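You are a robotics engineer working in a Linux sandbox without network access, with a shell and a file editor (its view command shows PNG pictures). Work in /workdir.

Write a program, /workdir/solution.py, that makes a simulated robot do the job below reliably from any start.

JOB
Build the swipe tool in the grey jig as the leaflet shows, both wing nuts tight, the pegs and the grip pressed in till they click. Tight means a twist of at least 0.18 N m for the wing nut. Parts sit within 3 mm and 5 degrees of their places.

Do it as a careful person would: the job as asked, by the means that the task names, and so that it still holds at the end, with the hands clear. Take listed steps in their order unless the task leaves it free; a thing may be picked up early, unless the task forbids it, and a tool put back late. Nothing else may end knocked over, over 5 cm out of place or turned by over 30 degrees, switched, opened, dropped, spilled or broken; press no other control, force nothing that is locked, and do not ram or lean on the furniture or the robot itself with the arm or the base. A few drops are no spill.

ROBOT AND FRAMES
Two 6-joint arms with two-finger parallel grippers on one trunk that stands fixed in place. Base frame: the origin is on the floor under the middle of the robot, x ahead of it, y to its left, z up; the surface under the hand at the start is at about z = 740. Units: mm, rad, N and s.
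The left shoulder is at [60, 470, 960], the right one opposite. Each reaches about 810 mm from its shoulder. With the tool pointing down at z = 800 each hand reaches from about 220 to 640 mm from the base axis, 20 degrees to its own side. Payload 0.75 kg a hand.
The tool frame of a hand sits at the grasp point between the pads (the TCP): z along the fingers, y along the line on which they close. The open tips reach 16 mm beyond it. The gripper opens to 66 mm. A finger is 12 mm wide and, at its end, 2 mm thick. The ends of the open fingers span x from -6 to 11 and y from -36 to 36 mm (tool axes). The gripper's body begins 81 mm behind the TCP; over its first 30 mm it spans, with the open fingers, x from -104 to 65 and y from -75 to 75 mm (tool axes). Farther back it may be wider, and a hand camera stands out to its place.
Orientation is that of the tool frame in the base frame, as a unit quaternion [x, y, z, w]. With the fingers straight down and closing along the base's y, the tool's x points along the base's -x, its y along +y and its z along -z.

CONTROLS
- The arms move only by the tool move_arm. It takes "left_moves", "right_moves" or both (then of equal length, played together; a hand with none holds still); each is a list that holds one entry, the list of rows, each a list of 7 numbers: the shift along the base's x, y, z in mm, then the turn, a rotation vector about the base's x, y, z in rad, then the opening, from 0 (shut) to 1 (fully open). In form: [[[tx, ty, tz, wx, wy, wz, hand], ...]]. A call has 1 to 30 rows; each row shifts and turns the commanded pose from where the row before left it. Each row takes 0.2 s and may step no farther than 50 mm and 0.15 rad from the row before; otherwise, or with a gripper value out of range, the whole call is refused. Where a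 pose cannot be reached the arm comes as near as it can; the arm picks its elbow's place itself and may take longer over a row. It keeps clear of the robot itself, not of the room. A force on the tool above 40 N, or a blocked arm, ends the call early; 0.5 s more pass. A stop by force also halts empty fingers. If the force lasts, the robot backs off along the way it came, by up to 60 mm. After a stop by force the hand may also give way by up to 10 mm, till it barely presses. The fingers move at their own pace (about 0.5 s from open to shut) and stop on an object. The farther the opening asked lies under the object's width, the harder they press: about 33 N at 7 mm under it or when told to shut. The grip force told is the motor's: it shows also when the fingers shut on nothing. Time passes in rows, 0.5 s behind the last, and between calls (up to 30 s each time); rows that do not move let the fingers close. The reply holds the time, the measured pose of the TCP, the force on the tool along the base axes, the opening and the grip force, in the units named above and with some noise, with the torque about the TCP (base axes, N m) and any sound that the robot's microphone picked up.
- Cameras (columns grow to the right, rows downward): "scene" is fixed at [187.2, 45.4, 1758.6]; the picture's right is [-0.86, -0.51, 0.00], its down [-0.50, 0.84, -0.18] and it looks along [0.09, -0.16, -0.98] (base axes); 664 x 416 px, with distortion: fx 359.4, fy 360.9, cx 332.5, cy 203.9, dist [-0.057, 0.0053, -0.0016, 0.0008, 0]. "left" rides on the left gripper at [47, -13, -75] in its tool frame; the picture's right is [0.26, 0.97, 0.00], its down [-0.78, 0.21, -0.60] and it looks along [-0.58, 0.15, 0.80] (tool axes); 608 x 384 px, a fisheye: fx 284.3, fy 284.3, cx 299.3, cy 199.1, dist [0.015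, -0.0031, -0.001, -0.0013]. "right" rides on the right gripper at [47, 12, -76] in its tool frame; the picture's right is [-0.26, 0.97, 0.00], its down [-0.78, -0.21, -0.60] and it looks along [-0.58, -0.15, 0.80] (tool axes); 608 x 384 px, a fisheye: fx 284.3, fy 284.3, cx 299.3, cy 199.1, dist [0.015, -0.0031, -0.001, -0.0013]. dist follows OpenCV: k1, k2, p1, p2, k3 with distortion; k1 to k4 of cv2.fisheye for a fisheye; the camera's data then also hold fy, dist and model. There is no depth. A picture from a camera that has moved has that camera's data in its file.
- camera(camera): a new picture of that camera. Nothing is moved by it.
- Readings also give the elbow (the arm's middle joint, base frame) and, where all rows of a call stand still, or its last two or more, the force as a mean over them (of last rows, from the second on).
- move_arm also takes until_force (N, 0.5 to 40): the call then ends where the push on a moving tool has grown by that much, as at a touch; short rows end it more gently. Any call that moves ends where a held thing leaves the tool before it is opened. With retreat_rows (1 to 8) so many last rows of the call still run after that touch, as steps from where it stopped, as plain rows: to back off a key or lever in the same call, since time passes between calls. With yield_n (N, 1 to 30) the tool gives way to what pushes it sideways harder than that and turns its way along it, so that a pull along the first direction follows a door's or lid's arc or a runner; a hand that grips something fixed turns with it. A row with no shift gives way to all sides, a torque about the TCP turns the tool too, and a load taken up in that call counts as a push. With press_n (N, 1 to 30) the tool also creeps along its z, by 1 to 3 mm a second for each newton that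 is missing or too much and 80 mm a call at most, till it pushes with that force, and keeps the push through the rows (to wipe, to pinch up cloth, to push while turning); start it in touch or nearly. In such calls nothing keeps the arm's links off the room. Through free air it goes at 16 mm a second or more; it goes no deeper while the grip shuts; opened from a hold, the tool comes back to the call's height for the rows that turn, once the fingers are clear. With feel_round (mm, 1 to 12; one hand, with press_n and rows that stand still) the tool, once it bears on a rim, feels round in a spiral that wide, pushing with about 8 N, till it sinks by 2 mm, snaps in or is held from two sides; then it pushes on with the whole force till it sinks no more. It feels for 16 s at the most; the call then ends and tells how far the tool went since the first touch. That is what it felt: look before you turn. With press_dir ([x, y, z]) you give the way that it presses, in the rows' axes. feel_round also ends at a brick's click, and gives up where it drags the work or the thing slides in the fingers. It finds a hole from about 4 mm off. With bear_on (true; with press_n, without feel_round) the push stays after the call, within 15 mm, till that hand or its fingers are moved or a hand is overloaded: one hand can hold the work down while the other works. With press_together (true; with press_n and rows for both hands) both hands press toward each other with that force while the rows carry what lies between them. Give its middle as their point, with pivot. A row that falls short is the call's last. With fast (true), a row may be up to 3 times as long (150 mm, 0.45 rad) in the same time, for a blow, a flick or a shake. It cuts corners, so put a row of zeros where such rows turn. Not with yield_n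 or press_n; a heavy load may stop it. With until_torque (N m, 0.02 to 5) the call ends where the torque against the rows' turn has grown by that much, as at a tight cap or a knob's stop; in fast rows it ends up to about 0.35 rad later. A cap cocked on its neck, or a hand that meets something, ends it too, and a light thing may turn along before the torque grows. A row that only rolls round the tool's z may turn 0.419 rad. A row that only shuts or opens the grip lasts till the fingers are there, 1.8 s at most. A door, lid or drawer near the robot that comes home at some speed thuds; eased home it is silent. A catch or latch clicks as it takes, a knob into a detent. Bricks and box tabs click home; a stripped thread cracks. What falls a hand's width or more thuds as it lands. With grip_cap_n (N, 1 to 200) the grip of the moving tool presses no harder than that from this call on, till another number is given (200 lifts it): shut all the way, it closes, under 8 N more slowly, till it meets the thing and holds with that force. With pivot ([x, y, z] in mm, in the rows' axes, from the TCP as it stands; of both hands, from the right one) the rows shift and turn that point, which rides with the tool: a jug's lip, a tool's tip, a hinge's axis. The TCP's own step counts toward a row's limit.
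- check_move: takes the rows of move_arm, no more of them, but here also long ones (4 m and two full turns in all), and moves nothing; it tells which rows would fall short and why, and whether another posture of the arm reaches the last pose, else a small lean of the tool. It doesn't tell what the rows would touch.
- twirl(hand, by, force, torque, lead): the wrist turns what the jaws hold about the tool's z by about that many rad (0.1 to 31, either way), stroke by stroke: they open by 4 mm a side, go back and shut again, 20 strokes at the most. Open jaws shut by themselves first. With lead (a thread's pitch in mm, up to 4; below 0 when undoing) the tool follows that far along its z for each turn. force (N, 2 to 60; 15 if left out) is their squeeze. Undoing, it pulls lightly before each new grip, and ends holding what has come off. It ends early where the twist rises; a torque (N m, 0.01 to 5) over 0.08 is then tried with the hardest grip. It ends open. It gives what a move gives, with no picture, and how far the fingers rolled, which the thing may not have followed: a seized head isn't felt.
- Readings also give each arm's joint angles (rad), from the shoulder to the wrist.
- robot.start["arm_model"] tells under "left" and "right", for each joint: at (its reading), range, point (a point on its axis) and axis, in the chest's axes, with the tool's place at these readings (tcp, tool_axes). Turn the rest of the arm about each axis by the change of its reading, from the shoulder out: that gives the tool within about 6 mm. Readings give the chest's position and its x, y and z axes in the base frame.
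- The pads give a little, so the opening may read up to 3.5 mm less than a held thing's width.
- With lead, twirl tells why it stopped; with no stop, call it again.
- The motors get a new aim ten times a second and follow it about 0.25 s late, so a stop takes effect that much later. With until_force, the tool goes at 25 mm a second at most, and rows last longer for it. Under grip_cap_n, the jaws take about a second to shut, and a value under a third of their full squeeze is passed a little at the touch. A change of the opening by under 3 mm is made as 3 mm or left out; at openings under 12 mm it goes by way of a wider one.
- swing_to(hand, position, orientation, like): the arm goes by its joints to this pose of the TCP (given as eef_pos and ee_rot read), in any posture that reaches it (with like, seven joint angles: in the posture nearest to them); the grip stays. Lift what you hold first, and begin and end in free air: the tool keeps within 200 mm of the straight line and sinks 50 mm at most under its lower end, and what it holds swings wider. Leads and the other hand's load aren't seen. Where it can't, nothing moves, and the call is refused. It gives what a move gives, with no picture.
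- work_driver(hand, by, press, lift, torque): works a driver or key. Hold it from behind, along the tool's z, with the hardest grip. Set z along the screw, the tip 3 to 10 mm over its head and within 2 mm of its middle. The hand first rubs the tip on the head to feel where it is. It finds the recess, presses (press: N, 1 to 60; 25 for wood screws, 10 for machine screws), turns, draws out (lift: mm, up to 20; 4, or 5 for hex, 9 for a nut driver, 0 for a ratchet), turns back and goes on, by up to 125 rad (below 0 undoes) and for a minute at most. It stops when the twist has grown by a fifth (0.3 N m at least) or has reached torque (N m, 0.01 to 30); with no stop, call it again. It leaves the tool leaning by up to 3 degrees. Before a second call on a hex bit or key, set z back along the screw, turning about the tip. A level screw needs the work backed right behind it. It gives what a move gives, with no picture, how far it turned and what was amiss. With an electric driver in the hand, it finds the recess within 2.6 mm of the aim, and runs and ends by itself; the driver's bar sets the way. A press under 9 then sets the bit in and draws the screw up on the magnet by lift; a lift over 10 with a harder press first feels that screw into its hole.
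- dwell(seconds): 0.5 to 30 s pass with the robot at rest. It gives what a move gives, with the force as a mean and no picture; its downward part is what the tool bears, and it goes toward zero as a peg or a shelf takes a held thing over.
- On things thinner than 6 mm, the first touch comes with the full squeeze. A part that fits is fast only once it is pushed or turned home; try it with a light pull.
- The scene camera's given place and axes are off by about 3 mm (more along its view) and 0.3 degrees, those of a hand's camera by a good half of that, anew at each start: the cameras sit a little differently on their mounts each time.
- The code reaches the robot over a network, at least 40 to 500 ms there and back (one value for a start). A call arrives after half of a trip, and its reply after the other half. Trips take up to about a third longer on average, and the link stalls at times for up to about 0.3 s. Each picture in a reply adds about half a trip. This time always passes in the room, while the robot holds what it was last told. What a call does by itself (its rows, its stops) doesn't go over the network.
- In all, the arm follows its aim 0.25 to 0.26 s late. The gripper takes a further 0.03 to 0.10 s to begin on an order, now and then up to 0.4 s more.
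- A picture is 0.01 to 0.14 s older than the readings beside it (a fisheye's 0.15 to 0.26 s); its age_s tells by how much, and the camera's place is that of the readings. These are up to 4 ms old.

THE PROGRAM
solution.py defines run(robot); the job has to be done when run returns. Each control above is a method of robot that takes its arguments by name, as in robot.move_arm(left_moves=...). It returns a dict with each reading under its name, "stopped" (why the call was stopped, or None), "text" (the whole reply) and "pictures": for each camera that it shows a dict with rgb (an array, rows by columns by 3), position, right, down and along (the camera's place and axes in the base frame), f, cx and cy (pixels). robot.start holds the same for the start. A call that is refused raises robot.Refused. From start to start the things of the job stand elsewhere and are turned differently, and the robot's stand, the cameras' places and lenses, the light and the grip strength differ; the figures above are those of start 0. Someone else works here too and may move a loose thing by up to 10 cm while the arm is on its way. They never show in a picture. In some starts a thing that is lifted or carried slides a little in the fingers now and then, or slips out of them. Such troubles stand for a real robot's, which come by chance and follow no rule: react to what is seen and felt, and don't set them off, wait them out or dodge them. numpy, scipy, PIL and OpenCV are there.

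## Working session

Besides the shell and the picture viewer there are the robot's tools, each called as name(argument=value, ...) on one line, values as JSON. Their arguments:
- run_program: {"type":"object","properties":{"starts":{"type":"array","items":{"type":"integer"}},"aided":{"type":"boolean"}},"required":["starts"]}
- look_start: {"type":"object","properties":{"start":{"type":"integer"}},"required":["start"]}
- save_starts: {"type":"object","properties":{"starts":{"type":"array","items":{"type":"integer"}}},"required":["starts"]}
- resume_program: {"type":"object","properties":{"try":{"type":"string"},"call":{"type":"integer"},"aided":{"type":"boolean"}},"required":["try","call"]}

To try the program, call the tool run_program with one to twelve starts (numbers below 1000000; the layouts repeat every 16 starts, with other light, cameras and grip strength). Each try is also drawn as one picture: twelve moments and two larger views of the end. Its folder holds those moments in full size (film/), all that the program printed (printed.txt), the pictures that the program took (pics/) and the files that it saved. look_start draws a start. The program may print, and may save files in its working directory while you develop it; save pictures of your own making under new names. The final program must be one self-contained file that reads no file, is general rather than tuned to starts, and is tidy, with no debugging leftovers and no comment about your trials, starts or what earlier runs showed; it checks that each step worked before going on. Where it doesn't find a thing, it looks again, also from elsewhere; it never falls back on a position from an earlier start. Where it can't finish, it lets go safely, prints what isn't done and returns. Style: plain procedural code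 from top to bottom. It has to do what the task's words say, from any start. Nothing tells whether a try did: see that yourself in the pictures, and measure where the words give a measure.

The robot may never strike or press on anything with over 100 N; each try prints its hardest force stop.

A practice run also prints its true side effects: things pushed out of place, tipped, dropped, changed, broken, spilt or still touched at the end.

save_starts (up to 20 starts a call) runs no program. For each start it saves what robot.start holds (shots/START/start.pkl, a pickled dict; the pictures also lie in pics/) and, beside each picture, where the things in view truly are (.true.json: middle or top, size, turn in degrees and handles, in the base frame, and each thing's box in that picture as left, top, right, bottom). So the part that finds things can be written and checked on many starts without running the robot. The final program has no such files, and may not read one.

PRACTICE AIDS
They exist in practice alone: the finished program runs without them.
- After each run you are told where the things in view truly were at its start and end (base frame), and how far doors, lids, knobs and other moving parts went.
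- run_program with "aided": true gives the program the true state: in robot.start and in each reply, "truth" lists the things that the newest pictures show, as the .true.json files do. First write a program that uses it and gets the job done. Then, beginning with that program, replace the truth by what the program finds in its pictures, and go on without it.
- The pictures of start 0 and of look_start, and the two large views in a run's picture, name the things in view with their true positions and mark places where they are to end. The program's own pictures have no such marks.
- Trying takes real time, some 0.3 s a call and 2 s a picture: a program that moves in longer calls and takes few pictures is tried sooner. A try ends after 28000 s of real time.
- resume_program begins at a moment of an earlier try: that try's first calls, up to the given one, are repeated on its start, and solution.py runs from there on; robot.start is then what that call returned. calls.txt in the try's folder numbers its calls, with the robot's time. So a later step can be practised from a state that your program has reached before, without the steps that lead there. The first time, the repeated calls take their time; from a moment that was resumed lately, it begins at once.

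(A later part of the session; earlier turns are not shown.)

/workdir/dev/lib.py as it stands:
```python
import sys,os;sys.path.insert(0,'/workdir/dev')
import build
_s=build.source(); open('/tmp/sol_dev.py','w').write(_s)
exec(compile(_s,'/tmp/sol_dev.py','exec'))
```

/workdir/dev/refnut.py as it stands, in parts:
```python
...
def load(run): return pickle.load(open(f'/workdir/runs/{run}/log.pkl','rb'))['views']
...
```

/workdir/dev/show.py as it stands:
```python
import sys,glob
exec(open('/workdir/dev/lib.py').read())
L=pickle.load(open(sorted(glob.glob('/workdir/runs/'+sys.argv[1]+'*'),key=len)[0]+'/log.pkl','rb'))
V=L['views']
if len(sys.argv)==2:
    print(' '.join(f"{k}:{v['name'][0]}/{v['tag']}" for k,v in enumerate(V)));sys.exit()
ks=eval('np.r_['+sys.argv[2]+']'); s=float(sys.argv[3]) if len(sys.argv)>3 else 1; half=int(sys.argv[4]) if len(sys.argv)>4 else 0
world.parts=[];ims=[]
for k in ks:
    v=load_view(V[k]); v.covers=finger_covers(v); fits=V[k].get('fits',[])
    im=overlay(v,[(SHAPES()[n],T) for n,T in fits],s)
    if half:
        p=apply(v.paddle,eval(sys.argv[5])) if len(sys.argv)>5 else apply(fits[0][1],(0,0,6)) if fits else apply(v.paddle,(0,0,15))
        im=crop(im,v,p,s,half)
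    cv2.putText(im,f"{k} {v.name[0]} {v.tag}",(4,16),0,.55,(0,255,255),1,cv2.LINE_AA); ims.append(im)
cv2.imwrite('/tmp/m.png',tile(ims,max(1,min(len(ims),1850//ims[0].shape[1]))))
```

View /workdir/runs/042_start106/film.png

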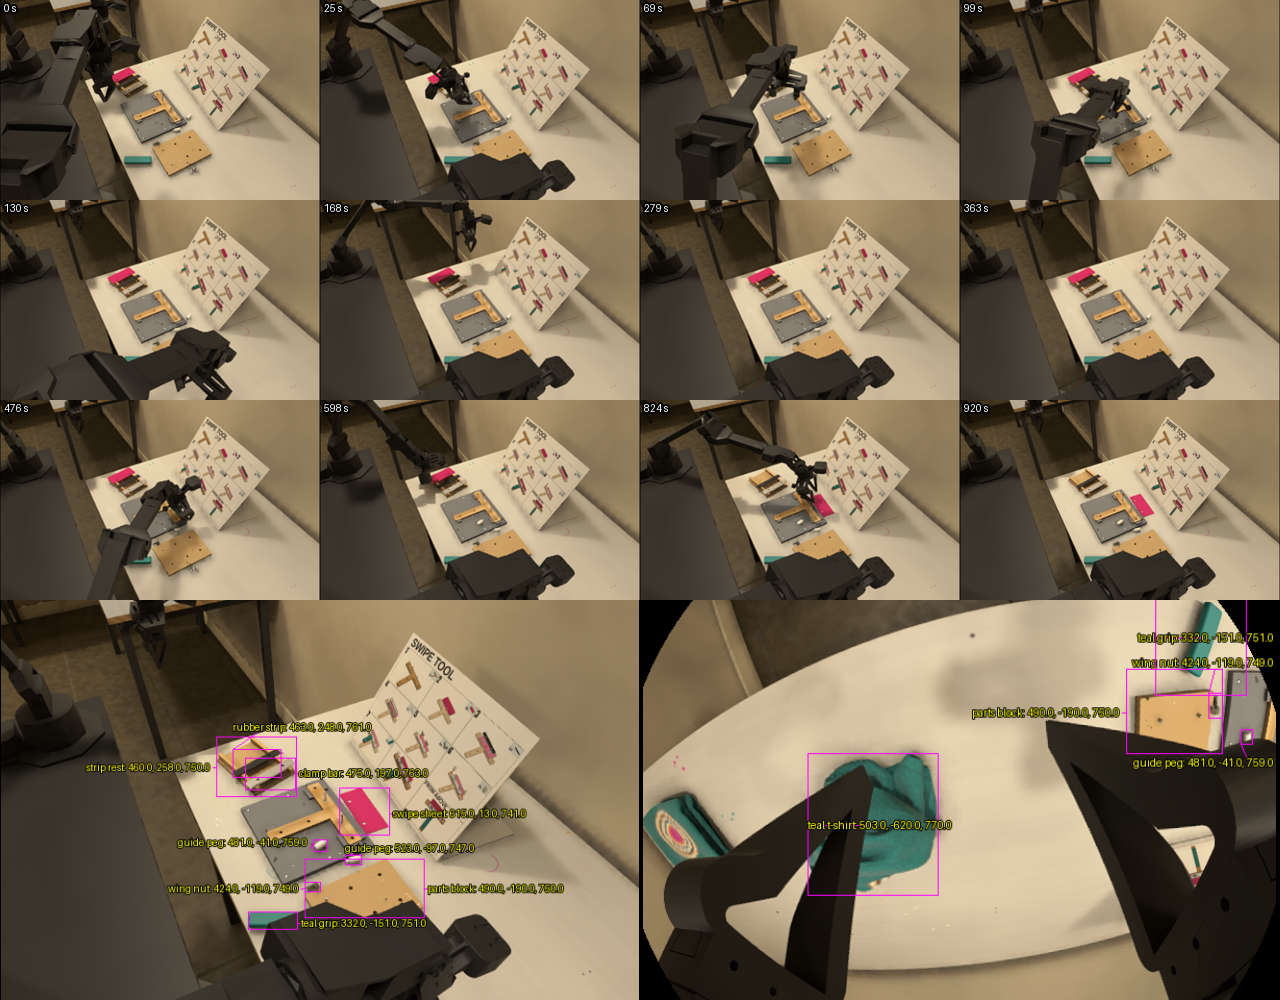

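```bash
cd /workdir/runs/042_start106; python3 - <<'E'
import pickle,numpy as np
np.set_printoptions(precision=1,suppress=True,linewidth=200)
L=pickle.load(open('log.pkl','rb'))
c=L['views'][87]['call']
for t in L['trace'][c-3:c+19]:
    r=t['reply']; print(len(t['rows']),t['tool'][:3,3]+t['tool'][:3,:3]@(3.5,0,11.5),t['command'][:3,3],t['reading'].round(3)*57.3,r['left_width'],r['left_grip_force'],r['left_wrist_force'],(r['stopped'] or '')[:50])
E
cd /workdir/dev; python3 show.py 042_start106 "84,85,86,87" 1.5
```

```text
9 [562.7  22.3 812. ] [565.5  35.3 827.7] [ -29.7   74.8   31.4  -48.5   58.8 -101.4] 55.4 8.0 [-3.9, 2.9, 4.1] 
8 [563.1  24.3 796.2] [565.9  33.2 813.6] [-29.5  76.2  31.8 -49.5  57.8 -99.9] 55.4 8.4 [-14.5, 8.3, 3.9] 
8 [562.1  23.4 793.1] [564.8  32.  810.8] [ -29.6   76.6   31.5  -49.4   57.8 -100. ] 55.4 8.5 [-9.2, 6.3, 2.7] 
8 [561.6  23.1 788.7] [564.4  31.2 807.8] [-29.7  76.7  32.1 -49.4  57.  -99.9] 55.4 8.8 [-18.7, 11.5, 5.2] 
8 [560.4  23.  788.7] [564.4  31.  808.3] [ -29.8   76.7   31.9  -49.2   57.4 -100.2] 55.4 8.6 [-18.2, 11.3, 4.9] 
8 [561.   22.5 789.6] [564.8  30.8 808.6] [ -29.9   76.7   31.7  -49.    57.4 -100.7] 55.4 8.4 [-18.4, 11.3, 4.8] 
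8 [561.3  22.7 789.8] [565.   30.8 808.7] [ -29.8   76.7   31.6  -49.1   57.4 -100.4] 55.4 8.7 [-19.1, 11.6, 4.8] 
2 [561.1  22.8 788.2] [565.   30.8 807.7] [ -29.7   77.    31.5  -49.2   57.5 -100.4] 55.4 8.0 [-19.0, 12.0, 5.4] 
2 [562.1  21.4 788.1] [565.   30.8 806.7] [ -29.8   77.4   30.9  -49.4   57.5 -100.3] 55.4 7.6 [-8.0, 4.9, 3.3] 
2 [562.2  21.3 788.1] [565.   30.8 805.7] [ -29.8   77.4   30.8  -49.3   57.5 -100.3] 55.4 8.4 [-13.0, 7.8, 4.6] 
2 [562.1  21.1 787. ] [565.   30.8 804.7] [ -29.8   77.6   30.4  -49.3   57.6 -100.5] 55.4 7.9 [-14.2, 8.7, 4.6] 
2 [562.1  20.8 787.1] [565.   30.8 803.7] [ -29.8   77.5   30.8  -49.6   57.3 -100.1] 55.4 8.1 [-11.9, 7.1, 4.9] 
2 [562.2  20.6 786.8] [565.   30.8 802.7] [ -29.8   77.8   30.4  -49.6   57.5 -100.4] 55.4 8.1 [-16.3, 9.6, 6.0] 
2 [562.3  20.5 786.8] [565.   30.8 801.7] [ -29.8   77.8   30.4  -49.5   57.6 -100.4] 55.4 8.7 [-14.0, 8.7, 5.5] 
2 [562.8  20.  787. ] [565.   30.8 800.7] [-29.8  77.8  30.4 -49.8  57.4 -99.9] 55.4 8.6 [-4.6, 2.6, 6.1] 
2 [563.   20.  786.9] [565.   30.8 799.7] [ -29.8   77.8   30.5  -49.8   57.2 -100. ] 55.4 8.5 [-4.4, 2.8, 4.6] 
2 [563.2  19.8 786.7] [565.   30.8 798.7] [-29.8  77.7  30.7 -50.   57.  -99.6] 55.4 8.0 [-6.1, 4.0, 4.9] 
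20 [561.6  18.8 781.8] [565.   30.8 798.7] [ -29.9   78.5   30.1  -50.    57.2 -100.1] 43.5 0.1 [-0.7, -0.6, -0.5] stopped in row 7 (left hand): the held thing left 
4 [561.6  19.2 781.2] [566.6  30.1 808.8] [ -30.    78.4   30.2  -49.7   57.1 -100.3] 16.8 0.1 [2.8, -2.0, -0.9] 
4 [559.3  21.1 808.5] [565.   31.4 848.8] [ -30.    75.1   31.2  -48.    59.3 -103.1] 0.0 7.8 [15.6, -10.0, -7.7] 
3 [559.4  20.8 810.3] [562.9  33.2 841.2] [ -29.9   74.9   31.2  -48.1   59.4 -103. ] 11.0 0.1 [22.1, -13.2, -7.5] 
4 [559.9  20.  846.4] [565.2  34.  882. ] [ -29.9   71.7   30.8  -47.    61.6 -105.5] 11.0 0.2 [5.4, -3.3, -6.3] 
```

View /tmp/m.png

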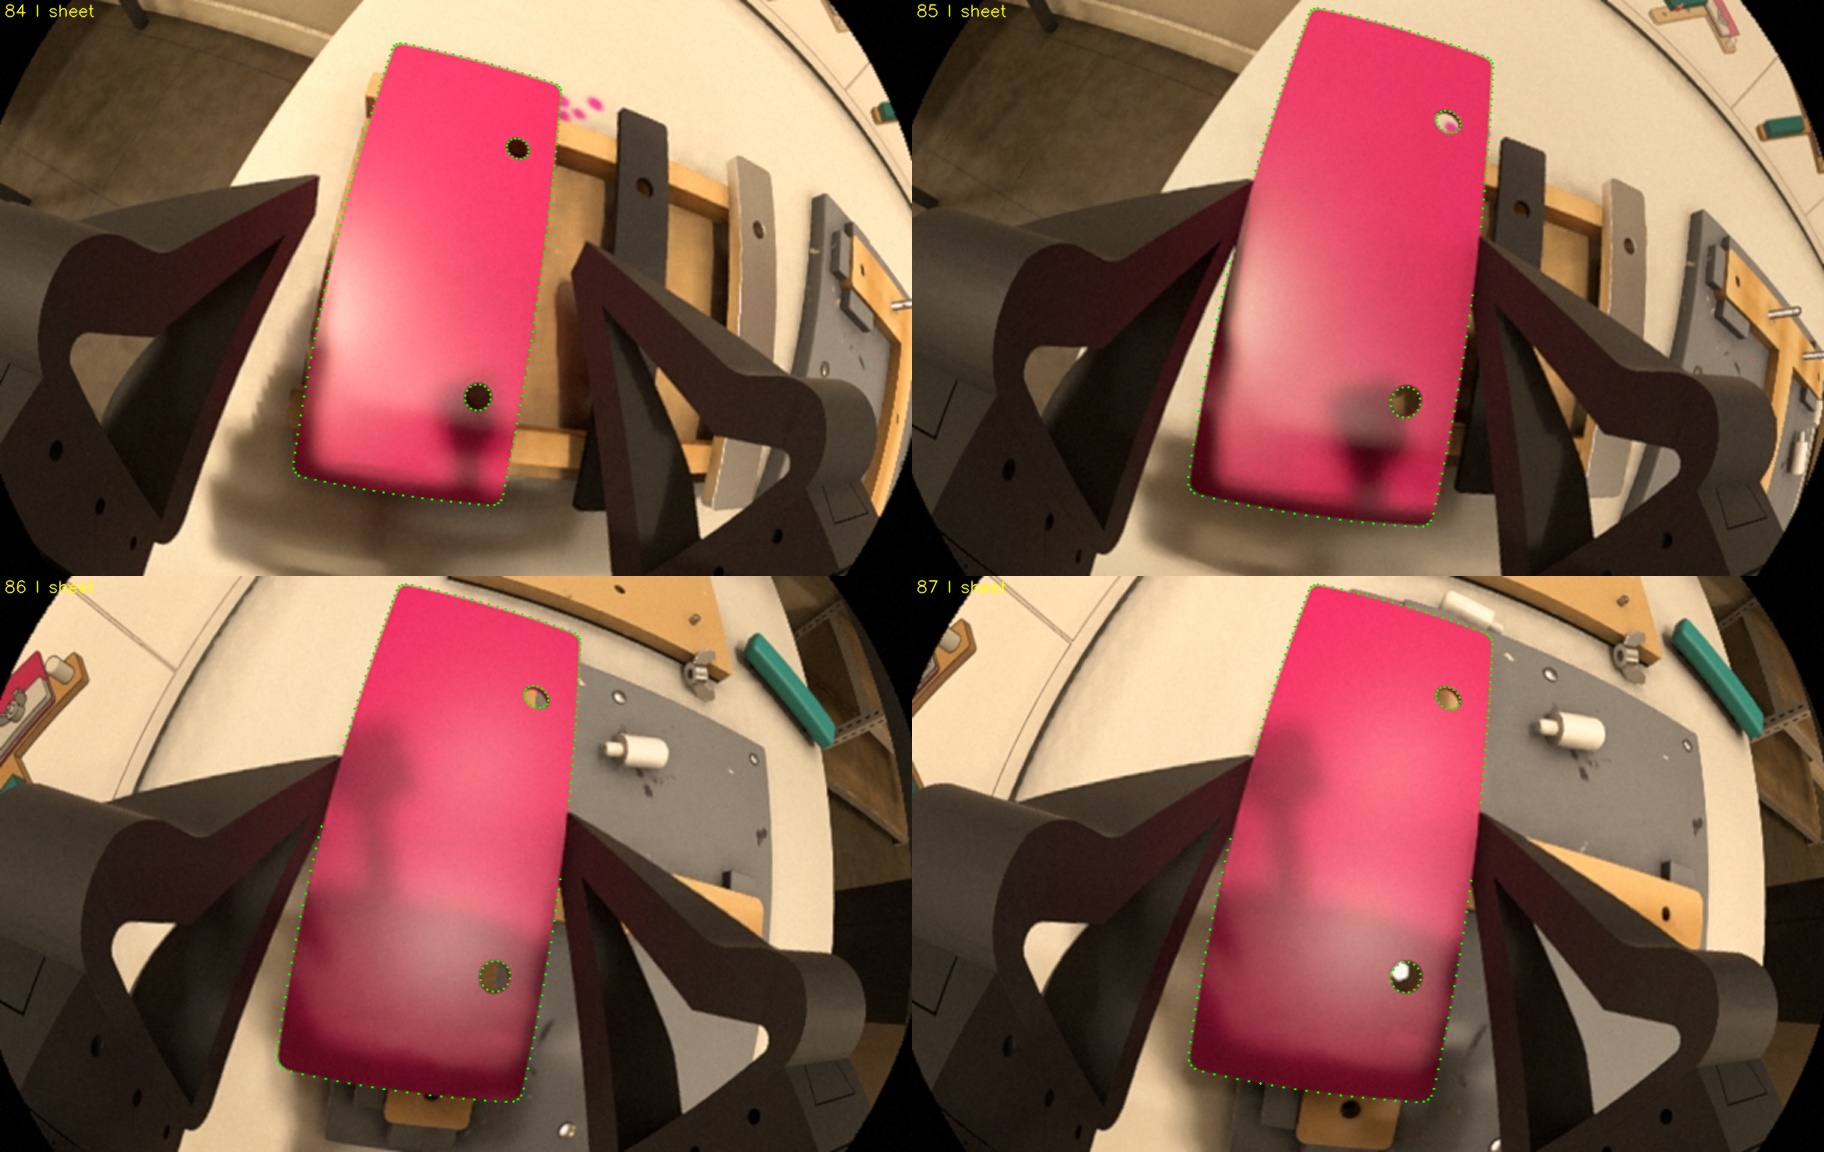

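```bash
cd /workdir/runs; grep -v '^         ~\|push \|checkpoint\|nut match' 042_start98/debug.txt | cut -c1-150 | sed -n '60,400p' | grep -v ' locate \| hand \| hover \|at grasp' | head -150
```

```text
   width 19.5 of 20.0
#341 v100   over (0, 0) err 0.6 [0.1 -0.5 25.6] tilt 0.0 yaw 0.0 F [-11 -4 3] true[-1 1 -1] tilt 0
#350 v101   over down err 0.0 [0.4 -0.2 16.5] tilt 0.3 yaw -0.1 F [-17 -8 4] true[-0 1 -1] tilt 0
#351 v101   over release err 0.0 [0.0 -0.5 10.1] tilt 0.3 yaw -0.1 F [-12 -6 4] true[-1 1 -2] tilt 0
#361 v104 == rubber strip [-1 0 3] engaged h 2.0 
#369 v107 == clamp bar [-123 169 2] loose  
#369 v107 plan l cost 10.2  lean 55>55 at [0 -1 2] stage [-89 0 3]
   width 21.0 of 22.0
     felt [0.3 -0.1 0.1 -0.0 0.3 -0.0 0.1 -0.0]
   put [ 3.16 -4.57  6.71 -0.71 -1.42 -0.46]
#403 v112 == clamp bar [-87 -4 3] loose  
#403 v112 plan r cost 5.6  lean 40>40 at [0 3 7] final
   width 21.0 of 22.0
#427 v116   over (0, 0) err 0.5 [0.4 0.2 27.6] tilt 0.4 yaw 0.1 F [4 2 2] true[-1 -0 1] tilt 1
#435 v117   over down err 0.0 [-0.3 -1.0 18.3] tilt 0.7 yaw -0.1 F [-17 -8 4] true[0 0 1] tilt 0
#436 v117   over release err 0.0 [0.7 -0.5 14.9] tilt 0.8 yaw -0.1 F [3 0 3] true[0 1 1] tilt 1
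#446 v120 == clamp bar [1 -0 8] engaged h 4.6 
#452 v123 == first wing nut [-198 -207 -14] loose  
#452 v123 plan r cost 8.0 loose lean 20>50 at [-3 -0 10] stage [-70 -62 2]
   width 30.7 of 32.0
     felt [0.1 0.1 0.0 -0.0 0.0]
   put [ 2.25  0.71  0.23  0.12 -0.2   0.09]
#480 v127 == first wing nut [-71 -62 -0] loose  
#480 v127 plan r cost 0.6  lean 27>25 at [0 0 13] final
   width 30.7 of 32
#502 v131   over (0, 0) err 0.4 [-0.2 0.3 27.4] tilt 0.2 yaw 20.3 F [-1 -0 3] true[-0 -0 -0] tilt 1
#510 v132   over down err 0.0 [-0.7 -0.4 19.5] tilt 0.3 yaw 20.2 F [-3 -2 3] true[-1 1 -1] tilt 1
#511 v132   over release err 0.0 [-0.4 -0.3 16.9] tilt 0.5 yaw 20.4 F [-5 -4 5] true[0 0 0] tilt 0
#520 v135 == first wing nut [-0 -36 26] engaged h 16.8 
#539 v135   stroke r lean 20 q2 0.71 idle 40 span 225/225 down 3 worst [1.0 1.9 3.6] tq -2 7 -1 -2 -2 -6 -1 -3 2 -1 6 13
#563 v136   stroke r lean 20 q2 0.70 idle 43 span 225/225 down 2 worst [1.6 0.9 4.7] tq -2 2 8 9 8 12 9 12 10 12 9 10
#585 v137   stroke r lean 20 q2 0.67 idle 39 span 180/220 down 3 worst [3.2 5.1 5.7] tq 8 6 2 3 9 -0 -1 11 16
#606 v138   stroke r lean 20 q2 0.71 idle 41 span 180/275 down 2 worst [2.0 3.5 6.4] tq 4 1 6 7 0 8 -0 -2 7
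#634 v139   stroke r lean 20 q2 0.75 idle 24 span 294/294 down 3 worst [2.0 2.2 4.3] tq 7 13 0 1 7 4 2 7 -1 1 -3 10 8 6 -2
#661 v140   stroke r lean 20 q2 0.71 idle 39 span 245/245 down 4 worst [2.8 1.3 4.8] tq -1 -1 1 -0 -2 2 2 0 6 -3 8 9 9
#686 v141   stroke r lean 20 q2 0.70 idle 43 span 225/225 down 3 worst [1.8 1.5 5.0] tq -4 4 11 7 -2 -3 11 3 2 3 3 11
#711 v142   stroke r lean 20 q2 0.71 idle 43 span 225/225 down 3 worst [1.3 1.0 1.0] tq -1 9 8 -2 9 11 9 1 10 8 2 15
#734 v143   stroke r lean 20 q2 0.68 idle 40 span 220/220 down 2 worst [1.5 1.8 4.5] tq -5 -2 -1 3 2 -0 2 -3 3 11 13
#758 v144   stroke r lean 20 q2 0.70 idle 38 span 220/220 down 3 worst [1.4 0.8 1.2] tq -1 7 -3 -2 8 -4 -0 7 12 13 1
#782 v145   stroke r lean 20 q2 0.69 idle 38 span 220/220 down 3 worst [2.2 1.1 5.3] tq 7 7 -1 3 0 8 9 -2 -4 13 8
#805 v146   stroke r lean 20 q2 0.70 idle 39 span 220/220 down 2 worst [2.7 1.9 2.4] tq -1 4 -0 -1 -3 5 10 -3 15 10 20
#826 v147   stroke r lean 20 q2 0.69 idle 40 span 112/225 down 2 worst [4.6 2.2 4.6] tq 1 -5 14 37 32 28 27 27
#843 v148   stroke r lean 20 q2 0.67 idle 40 span 54/110 down 3 worst [1.5 0.2 2.2] tq 7 7 7 34 52
#855 v152 == first wing nut [-0 -36 20] engaged h 10.7 fast
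#861 v155 == second wing nut [-167 -292 -14] loose  
#861 v155 plan r cost 8.3 loose lean 20>50 at [-3 0 10] stage [-70 -62 2]
   width 30.7 of 32.0
     felt [1.1 0.1 -0.1 0.0 0.1]
   put [ 1.45  2.2   0.19  0.57 -0.3  -0.21]
#889 v159 == second wing nut [-74 -58 -0] loose  
#889 v159 plan r cost 0.8  lean 35>35 at [0 0 13] final
   width 30.7 of 32
#907 v163   over (0, 0) err 0.2 [-0.2 -0.0 26.6] tilt 0.1 yaw 29.9 F [-0 -1 4] true[-0 0 0] tilt 1
#915 v164   over down err 0.0 [-1.4 -0.7 19.0] tilt 0.4 yaw 30.1 F [-5 -4 3] true[-0 1 -0] tilt 0
#916 v164   over release err 0.0 [-1.4 -0.5 17.4] tilt 0.6 yaw 30.1 F [-3 -4 4] true[-0 1 1] tilt 3
#925 v167 == second wing nut [-0 36 26] engaged h 16.8 
#932 v167   stroke r lean 32 q2 0.67 idle 38 span 0/230 down 3 worst [2.4 1.9 7.4] tq 
#952 v168   stroke r lean 32 q2 0.66 idle 38 span 180/230 down 2 worst [1.3 6.8 6.2] tq -4 14 6 13 11 -3 8 -7 13
#965 v169   stroke r lean 32 q2 0.72 idle 42 span 0/305 down 3 worst [0.7 0.6 7.0] tq 
#982 v170   stroke r lean 32 q2 0.73 idle 43 span 120/305 down 2 worst [0.8 8.1 1.8] tq 8 3 11 9 8 6
#1002 v171   stroke r lean 32 q2 0.71 idle 42 span 100/280 down 6 worst [3.3 6.2 2.2] tq -4 -6 9 -1 2
#1025 v172   stroke r lean 32 q2 0.69 idle 38 span 235/235 down 2 worst [1.8 6.4 3.1] tq 9 8 -5 7 12 14 -3 14 8 16 -6 -5
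#1044 v173   stroke r lean 32 q2 0.70 idle 43 span 120/245 down 3 worst [2.4 1.4 6.8] tq 7 -3 8 5 -1 12
#1072 v174   stroke r lean 36 q2 0.65 idle 23 span 293/293 down 3 worst [2.3 6.9 4.8] tq 4 6 7 -5 0 10 4 4 -4 -6 -1 -6 5 14 4
#1090 v175   stroke r lean 32 q2 0.70 idle 39 span 80/275 down 4 worst [0.9 8.5 2.1] tq 10 -3 11 5
#1110 v176   stroke r lean 32 q2 0.69 idle 40 span 100/270 down 6 worst [4.1 6.1 4.6] tq -5 11 -2 0 7
#1132 v177   stroke r lean 32 q2 0.68 idle 39 span 200/235 down 2 worst [1.9 0.9 2.4] tq -5 -0 14 -1 11 -2 -3 6 5 1
#1159 v178   stroke r lean 32 q2 0.69 idle 42 span 240/240 down 5 worst [1.7 3.7 3.1] tq 6 8 -7 8 -7 -4 -4 17 -1 3 8 13
#1181 v179   stroke r lean 32 q2 0.69 idle 40 span 200/225 down 2 worst [1.3 7.6 3.4] tq 10 0 -1 -2 11 -7 -1 -5 -0 -8
#1199 v180   stroke r lean 32 q2 0.71 idle 40 span 100/275 down 3 worst [3.2 5.8 4.6] tq -3 12 -8 4 16
#1216 v181   stroke r lean 32 q2 0.68 idle 43 span 100/235 down 3 worst [3.2 1.5 7.4] tq 10 5 -0 8 11
#1237 v182   stroke r lean 32 q2 0.65 idle 42 span 190/190 down 2 worst [1.4 2.2 3.6] tq 13 8 -6 5 -3 10 2 -0 -1 -2
#1261 v183   stroke r lean 32 q2 0.69 idle 39 span 220/220 down 3 worst [1.2 3.2 3.1] tq 7 1 10 -3 7 -3 7 11 1 6 -1
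#1287 v184   stroke r lean 32 q2 0.69 idle 39 span 225/225 down 4 worst [1.7 2.6 3.5] tq -4 2 -5 -4 6 -2 0 0 10 7 1 16
#1311 v185   stroke r lean 32 q2 0.69 idle 38 span 220/220 down 3 worst [2.6 3.6 3.5] tq -3 -4 10 3 -4 13 -5 6 -3 1 13
#1335 v186   stroke r lean 32 q2 0.69 idle 43 span 220/220 down 3 worst [2.3 5.6 4.3] tq 11 7 1 -5 8 14 0 11 1 8 0
#1354 v187   stroke r lean 32 q2 0.68 idle 43 span 100/235 down 4 worst [2.0 0.7 7.5] tq 1 -1 13 7 -3
#1378 v188   stroke r lean 32 q2 0.65 idle 42 span 190/190 down 4 worst [2.4 0.8 4.3] tq 2 -6 -6 0 -2 9 9 12 25 21 19
#1399 v189   stroke r lean 32 q2 0.67 idle 38 span 68/108 down 3 worst [2.9 2.3 3.8] tq -1 13 30 34 33 23 22
#1416 v190   stroke r lean 32 q2 0.68 idle 40 span 54/110 down 3 worst [1.0 1.5 1.0] tq -6 -6 -2 23 46
#1428 v194 == second wing nut [0 36 20] engaged h 10.6 fast
#1434 v197 == first peg [93 -214 -14] loose  
#1434 v197 plan r cost 11.0 loose lean 20>20 at [-3 -5 11] stage [-70 -62 -2]
   width 30.4 of 37.3
     felt [0.0 0.0 0.0 -0.2 0.1]
   put [-0.2  -1.17  0.04 -0.17 -0.17 -0.14]
#1463 v201 == first peg [-69 -58 -2] loose  
#1463 v201 plan r cost 2.9  lean 31>60 at [0 0 14] final
   width 12.6 of 14
#1488 v205   over (0, 0) err 0.5 [0.4 -0.2 10.4] tilt 0.2 yaw 70.1 F [-8 -2 5] true[-0 -0 1] tilt 0
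#1503 v206   over down err 0.0 [0.7 0.8 -0.9] tilt 0.3 yaw 69.6 F [-7 -3 7] true[-1 -1 1] tilt 0
#1503 v206   over release err 0.0 [0.7 0.8 -0.9] tilt 0.3 yaw 69.6 F [-7 -3 7] true[-1 -1 1] tilt 0
#1513 v209 == first peg [0 -82 11] engaged h -0.3 fast
#1519 v212 == second peg [-129 -342 -14] loose  
#1519 v212 plan r cost 5.2  lean 31>60 at [0 0 14] final
   width 12.5 of 14
#1540 v216   over (0, 0) err 0.3 [0.1 -0.3 9.9] tilt 0.1 yaw 10.1 F [-9 -12 6] true[0 -0 0] tilt 1
     felt [-0.1 1.7 -0.1 1.5 -0.1 0.1 0.1 0.0 0.0 -0.2 -0.0]
     stirred 2.1
#1564 v217   over down err 0.0 [2.6 0.1 7.5] tilt 0.5 yaw 10.5 F [-21 -25 6] true[-1 0 1] tilt 8
Trying again: stopped in row 3 (right hand): the force on the tool passed its limit at 40 N (the readings are from after the stop).
     felt [-0.0 -0.2 0.0 -0.0 0.3]
   put [ 2.25  3.18  2.78 -0.1  -0.81  0.54]
   restart in drive [9.2 -15.6 -2.8 -0.2 -0.3 -2.5]
   restart in drive [-8.9 9.0 3.0 -1.4 1.1 3.1]
#1705 v277 == second peg [-173 -187 -1] loose  
#1705 v277 plan r cost 1.2  lean 33>40 at [0 0 14] final
   width 12.5 of 14
Trying again: stopped in row 7 (right hand): the held thing left the tool.
   restart in drive [-5.3 -7.8 1.1 -1.2 2.2 0.1]
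   restart in drive [4.1 5.4 17.2 -0.5 3.0 0.1]
Trying again: a peg is nowhere to be seen.
#1949 v385 == second peg [-45 -7 14] loose  
#1949 v385 plan r cost 1.6  lean 47>40 at [0 0 14] final
   width 12.3 of 14
#1974 v389   over (0, 0) err 0.5 [0.2 0.2 12.2] tilt 0.2 yaw 30.0 F [-12 -13 10] true[-0 0 1] tilt 5
     felt [0.1 -0.2 0.2 0.0 0.0 0.2 0.0 -0.0]
     stirred 1.1
     felt [-0.0 -0.0 -0.0 0.1 -0.0 0.0 0.1 0.2]
#1992 v390   over down err 0.0 [5.4 6.0 10.4] tilt 2.4 yaw 30.1 F [-8 -9 16] true[-1 -0 1] tilt 6
#2016 v392   over (0, 0) err 0.5 [-0.0 -0.4 11.6] tilt 0.3 yaw 30.0 F [-10 -9 10] true[-1 -0 1] tilt 3
     felt [-0.2 0.0 0.1 0.1 0.0 -0.0 -0.0 0.4]
     stirred 0.6
#2026 v393   over down err 0.0 [4.7 4.6 10.9] tilt 1.5 yaw 30.2 F [12 12 8] true[-1 0 0] tilt 4
#2045 v395   over (0.9, 0) err 0.6 [0.4 0.4 11.9] tilt 0.2 yaw 30.1 F [-11 -13 10] true[-1 0 1] tilt 2
     felt [0.2 -0.1 -0.0 0.3 -0.2 0.0 0.1 -0.0]
     stirred 1.2
     felt [-0.0 -0.0 -0.0 -0.0 0.3 0.0 -0.0 0.0]
#2063 v396   over down err 0.0 [4.4 5.3 10.6] tilt 0.8 yaw 30.1 F [-9 -9 14] true[-1 0 0] tilt 4
Trying again: stopped in row 8 (right hand): the force on the tool passed its limit at 40 N (the readings are from after the stop).
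     felt [0.5 0.1 2.3 0.1 1.3 1.4 0.8 0.7 0.8 0.8 -0.0 0.0]
   put [-0.24  0.07 -8.72 -0.2  -0.14  0.15]
#2120 v412 == second peg [-133 -201 -14] loose  
#2120 v412 plan r cost 4.2  lean 30>60 at [0 0 14] final
   width 12.6 of 14
#2141 v416   over (0, 0) err 0.2 [0.1 0.2 10.6] tilt 0.2 yaw 10.0 F [-7 -8 5] true[0 0 0] tilt 0
#2157 v417   over down err 0.0 [6.5 0.3 11.8] tilt 14.0 yaw 9.0 F [-5 -7 0] true[2 1 -1] tilt 9
   restart in drive [-2.8 -5.5 -24.1 -1.7 1.2 -0.2]
Trying again: the peg has slid in the fingers.
     felt [0.0 0.5 -0.2 0.0]
   put [ 0.93  1.72  0.36  0.27 -0.36  0.53]
#2184 v422 == second peg [-120 -169 -3] loose  fast
#2184 v422 plan r cost 1.2  lean 41>40 at [0 0 14] final
   width 12.6 of 14
#2209 v426   over (0, 0) err 0.3 [0.3 -0.1 10.8] tilt 0.1 yaw 29.8 F [-6 -8 5] true[-1 1 0] tilt 1
#2225 v427   over down err 0.0 [1.3 6.5 8.9] tilt 28.6 yaw 29.5 F [-12 -14 2] true[0 0 13] tilt 23
   restart in drive [0.8 -0.6 -24.0 -1.5 1.6 -0.5]
Trying again: the peg sits badly in the fingers.
   put [  0.9    1.57 -10.21  -0.     0.01   0.37]
#2253 v430 == second peg [-131 -158 -14] loose  fast
```

```bash
cd /workdir/runs; grep -v '^         ~\|checkpoint' 042_start98/debug.txt | cut -c1-150 | awk '/^#1463 v201 plan/,/^#1705 v277 plan/' | grep -v 'locate peg.*belief 0'; echo ...;  grep -v '^         ~\|checkpoint' 042_start98/debug.txt | cut -c1-150 | awk '/^#2120 v412 plan/,/^#2184 v422 plan/'; echo; grep -h -A9 'plan.*final' 0{35,36,42}_*/debug.txt | grep -B9 -A1 'width 55' | grep plan | cut -c1-90
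```

```text
#1463 v201 plan r cost 2.9  lean 31>60 at [0 0 14] final
#1468 v202   hover share 0.93 match 0.38  [0.2 0.1 -0.5 0.1 0.1 0.4] true[-1 1 1] tilt 90
   at grasp [-1.44 -1.12  0.07 -0.45 -0.19  0.22]
   width 12.6 of 14
#1476 v203   hand 0.72 0.34 2.5  [0.0 -0.1 -0.1 0.0 -0.6 -0.0] cal true[-1 1 1] tilt 90
#1478 v204   hand 0.80 0.24 1.8  [-0.0 -0.1 -0.1 -0.0 -0.5 0.1] cal true[-1 -1 0] tilt 1
#1480 v205   hand 0.87 0.23 1.7  [-0.0 -0.1 0.2 0.1 -0.2 -0.1] cal true[-1 -1 0] tilt 1
#1488 v205   over (0, 0) err 0.5 [0.4 -0.2 10.4] tilt 0.2 yaw 70.1 F [-8 -2 5] true[-0 -0 1] tilt 0
     push 4 [1.0 0.3 5.3] [-2 -3 8] 
     push 8 [0.9 0.4 4.7] [-6 -3 12] 
     push 12 [0.9 0.1 3.3] [-7 -2 15] 
     push 16 [1.1 0.4 -1.0] [-6 -3 19] snap
     push 20 [1.5 0.7 -1.4] [-10 -6 30] snap
     push 24 [1.7 0.7 -1.6] [-9 -4 32] snap
#1503 v206   hand 0.65 0.17 0.8  [0.1 -0.2 0.1 0.1 -0.4 -0.1] cal true[-1 -1 1] tilt 0
#1503 v206   over down err 0.0 [0.7 0.8 -0.9] tilt 0.3 yaw 69.6 F [-7 -3 7] true[-1 -1 1] tilt 0
#1503 v206   over release err 0.0 [0.7 0.8 -0.9] tilt 0.3 yaw 69.6 F [-7 -3 7] true[-1 -1 1] tilt 0
#1513 v209 locate peg r [1 -81 10] n 3 belief 1.99 (0.33 3.8 0.90) moved [-1 -1 1] tilt 0 true[-0 -0 0] tilt 0
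#1513 v209 == first peg [0 -82 11] engaged h -0.3 fast
#1519 v212 locate peg r [-130 -343 -14] n 3 belief 2.19 (0.28 4.2 0.89) moved [0 0 -0] tilt 91 true[-1 0 0] tilt 90
#1519 v212 == second peg [-129 -342 -14] loose  
#1519 v212 plan r cost 5.2  lean 31>60 at [0 0 14] final
#1523 v213   hover share 0.82 match 0.28  [0.1 0.4 -0.3 0.0 0.1 0.3] true[-1 0 0] tilt 90
   at grasp [ 1.74 -0.06  0.67  0.08 -0.7  -0.06]
   width 12.5 of 14
#1531 v214   hand 0.76 0.37 2.6  [0.6 0.0 0.3 -0.0 -0.7 0.1]  true[-1 0 0] tilt 90
#1533 v215   hand 0.86 0.27 2.0  [0.5 -0.1 0.7 0.0 -1.0 -0.0] cal true[-1 0 -0] tilt 0
#1536 v216   hand 0.92 0.32 2.3  [0.7 0.0 -0.1 -0.0 -0.9 0.0] cal true[0 0 0] tilt 1
#1540 v216   over (0, 0) err 0.3 [0.1 -0.3 9.9] tilt 0.1 yaw 10.1 F [-9 -12 6] true[0 -0 0] tilt 1
     felt [-0.1 1.7 -0.1 1.5 -0.1 0.1 0.1 0.0 0.0 -0.2 -0.0]
     stirred 2.1
     push 4 [3.6 1.3 4.8] [9 11 4] 
     push 8 [3.6 1.3 4.5] [6 8 10] 
     push 12 [3.2 1.5 3.4] [-1 -1 16] 
     push 16 [3.0 1.6 3.0] [0 0 18] 
     push 20 [3.1 1.5 2.6] [11 13 17] 
     push 24 [3.0 1.5 2.6] [9 12 17] 
     push 28 [1.8 1.2 0.6] [13 15 18] 
     push 32 [0.9 1.1 -0.6] [10 10 20] 
     push 36 [0.7 1.0 -0.9] [14 12 20] 
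     push 40 [0.5 0.9 -0.9] [11 8 22] 
#1564 v217   hand 0.46 0.03 0.2  [-0.4 -0.2 -0.4 0.0 -0.2 -0.1]  true[-1 0 1] tilt 8
#1564 v217   over down err 0.0 [2.6 0.1 7.5] tilt 0.5 yaw 10.5 F [-21 -25 6] true[-1 0 1] tilt 8
Trying again: stopped in row 3 (right hand): the force on the tool passed its limit at 40 N (the readings are from after the stop).
     felt [-0.0 -0.2 0.0 -0.0 0.3]
   put [ 2.25  3.18  2.78 -0.1  -0.81  0.54]
   restart in drive [9.2 -15.6 -2.8 -0.2 -0.3 -2.5]
   restart in drive [-8.9 9.0 3.0 -1.4 1.1 3.1]
#1705 v277 locate peg r [-174 -187 -5] n 3 belief 1.41 (0.22 2.9 0.63) moved [1 -0 5] tilt 7 true[-1 -1 3] tilt 8
#1705 v277 == second peg [-173 -187 -1] loose  
#1705 v277 plan r cost 1.2  lean 33>40 at [0 0 14] final
...
#2120 v412 plan r cost 4.2  lean 30>60 at [0 0 14] final
#2124 v413   hover share 0.47 match 0.14  [0.3 0.4 -0.1 -0.1 -0.0 -1.0] true[-0 0 0] tilt 90
   at grasp [-0.12  0.48  0.09  0.19 -0.27 -0.07]
   width 12.6 of 14
#2129 v414   hand 0.69 0.22 1.6  [0.0 0.0 -0.0 -0.0 -0.6 0.1]  true[-0 0 0] tilt 90
#2131 v415   hand 0.81 0.23 1.7  [0.0 0.1 0.1 -0.1 -0.6 0.1]  true[-0 0 0] tilt 1
#2135 v416   hand 0.93 0.26 1.9  [0.1 0.1 -0.0 -0.0 -0.5 0.0]  true[-0 1 0] tilt 1
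#2141 v416   over (0, 0) err 0.2 [0.1 0.2 10.6] tilt 0.2 yaw 10.0 F [-7 -8 5] true[0 0 0] tilt 0
     push 4 [-2.5 -0.7 -1.4] [-2 -4 4] 
     push 8 [-1.1 0.5 -1.6] [-8 -9 15] 
     push 12 [-0.7 1.0 -1.8] [-3 -2 16] 
     push 16 [-0.5 1.3 -2.0] [-4 -5 21] 
     push 20 [-0.5 1.6 -2.2] [2 6 20] 
     push 24 [-0.6 1.7 -2.3] [6 7 21] 
     push 28 [-0.8 1.4 -2.5] [13 15 20] 
     push 32 [-0.9 1.2 -2.4] [8 10 23] 
     push 36 [-4.2 0.2 -5.9] [11 14 23] 
     push 40 [-4.2 0.2 -5.8] [9 11 25] 
#2157 v417   hand 0.79 0.22 1.5 SLID [-3.7 -0.0 -0.8 1.2 -13.5 1.6]  true[2 1 -1] tilt 9
#2157 v417   over down err 0.0 [6.5 0.3 11.8] tilt 14.0 yaw 9.0 F [-5 -7 0] true[2 1 -1] tilt 9
   restart in drive [-2.8 -5.5 -24.1 -1.7 1.2 -0.2]
#2160 v418   hand 0.68 0.23 1.6  [0.0 -0.0 -0.3 -0.2 0.9 0.2]  true[1 1 0] tilt 4
#2164 v419   hand 0.62 0.24 1.6  [-0.2 -0.0 -0.0 -0.1 0.5 0.0]  true[0 1 -1] tilt 4
Trying again: the peg has slid in the fingers.
     felt [0.0 0.5 -0.2 0.0]
   put [ 0.93  1.72  0.36  0.27 -0.36  0.53]
#2184 v422 locate peg r [-120 -169 -2] n 3 belief 2.19 (0.33 4.2 0.91) moved [0 -0 -1] tilt 1 true[-0 1 1] tilt 1
#2184 v422 == second peg [-120 -169 -3] loose  fast
#2184 v422 plan r cost 1.2  lean 41>40 at [0 0 14] final

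#149 v70 plan l cost 1.6  lean 35>35 at [16 1 2] final
#169 v70 plan r cost 5.1  lean 40>40 at [16 -39 2] final
#170 v71 plan r cost 1.0  lean 15>15 at [16 0 1] final
#213 v87 plan l cost 2.6  lean 45>45 at [16 1 2] final
#178 v74 plan l cost 2.9  lean 40>40 at [16 13 2] final
#199 v85 plan r cost 5.0  lean 40>40 at [16 -39 2] final
#168 v71 plan r cost 1.0  lean 15>15 at [16 0 1] final
#212 v96 plan l cost 2.6  lean 45>45 at [16 1 2] final
#213 v90 plan r cost 1.3  lean 25>25 at [16 -0 1] final
#199 v83 plan l cost 2.8  lean 45>45 at [16 1 2] final
#143 v67 plan l cost 0.9  lean 10>10 at [16 -0 1] final
#176 v71 plan r cost 5.1  lean 40>40 at [16 -39 2] final
```

```bash
cd /workdir/runs; for r in 035_* 036_* 042_*; do echo $r $(awk '/== sheet/,/== rubber/' $r/debug.txt | grep -c 'over (') $(awk '/== rubber/,/== clamp/' $r/debug.txt | grep -c 'over (') $(awk '/== clamp/,/== first wing/' $r/debug.txt | grep -c 'over (') nuts $(awk '/== first wing/,/== first peg/' $r/debug.txt | grep -c 'over (') pegs $(awk '/== first peg/,/== grip/' $r/debug.txt | grep -c 'over (') ; done; awk '/== sheet/,/== rubber/' 036_start74/debug.txt | grep 'over \|felt\|plan' | cut -c1-140 | head -30
```

```text
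035_start64 1 2 1 nuts 2 pegs 2
035_start66 1 1 2 nuts 1 pegs 0
035_start72 2 6 1 nuts 2 pegs 2
035_start75 1 2 1 nuts 0 pegs 0
036_start74 7 0 0 nuts 0 pegs 0
036_start82 2 1 1 nuts 2 pegs 3
036_start88 1 2 1 nuts 2 pegs 3
036_start91 1 1 1 nuts 2 pegs 3
042_start100 1 1 1 nuts 2 pegs 2
042_start106 1 0 0 nuts 0 pegs 0
042_start97 1 1 1 nuts 2 pegs 2
042_start98 4 1 1 nuts 2 pegs 8
#178 v74 plan l cost 2.9  lean 40>40 at [16 13 2] final
#183 v75   hover share 0.96 match 0.32  [-0.2 -0.3 0.1 -0.5 -0.3 0.2] true[0 -0 0] tilt 0
#204 v78   over (0, 0) err 0.3 [-0.1 -0.3 27.0] tilt 0.1 yaw 0.1 F [-15 9 5] true[-0 0 1] tilt 1
     felt [-0.2 1.7 -0.1 2.9 -0.2 0.1 -0.0]
#212 v79   over down err 0.0 [0.4 -1.2 23.6] tilt 0.7 yaw 0.0 F [-10 7 5] true[-1 0 0] tilt 1
#222 v81   over (0, 0) err 0.4 [-0.4 0.1 27.0] tilt 0.0 yaw 0.1 F [-15 9 5] true[0 -0 -0] tilt 2
     felt [0.8 -0.0 0.8 1.1 0.9 0.1 -0.0]
#230 v82   over down err 0.0 [0.7 -1.1 23.7] tilt 0.8 yaw 0.1 F [-2 2 5] true[0 -0 0] tilt 1
#243 v84   over (0.9, 0) err 0.2 [-0.6 -0.6 27.3] tilt 0.1 yaw 0.0 F [-10 6 4] true[-1 -0 -0] tilt 2
     felt [1.2 -0.0 0.1 2.3 -0.0 0.2 0.1]
#251 v85   over down err 0.0 [0.6 -1.6 23.6] tilt 0.6 yaw -0.0 F [-6 4 4] true[-1 -0 -1] tilt 1
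#259 v87   over (-0.9, 0) err 0.4 [0.5 0.9 25.6] tilt 0.4 yaw -0.2 F [-19 11 5] true[-1 0 -0] tilt 2
     felt [-0.1 0.3 0.9 0.3 0.2 -0.1]
#266 v88   over down err 0.0 [1.8 -1.1 24.1] tilt 1.3 yaw -0.3 F [1 2 4] true[0 0 -0] tilt 2
#275 v90   over (0, 0.8) err 0.1 [0.6 -0.5 27.1] tilt 0.1 yaw 0.0 F [-19 11 5] true[-1 0 -0] tilt 1
     felt [1.5 -0.0 -0.3 0.4]
#280 v91   over down err 0.0 [1.3 -2.3 25.3] tilt 0.5 yaw -0.1 F [-3 2 4] true[-0 0 -0] tilt 1
#293 v93   over (0, -0.8) err 0.4 [-0.4 0.2 27.8] tilt 0.2 yaw 0.2 F [-7 5 4] true[-1 -0 0] tilt 2
     felt [1.3 -0.1 1.6 -0.0 0.3 0.7]
#300 v94   over down err 0.0 [0.3 -1.6 24.5] tilt 1.4 yaw 0.0 F [8 -4 3] true[-0 0 -1] tilt 2
#313 v96   over (1.8, 0) err 0.2 [-1.2 -1.4 27.5] tilt 0.2 yaw -0.0 F [-12 8 5] true[0 0 0] tilt 3
```

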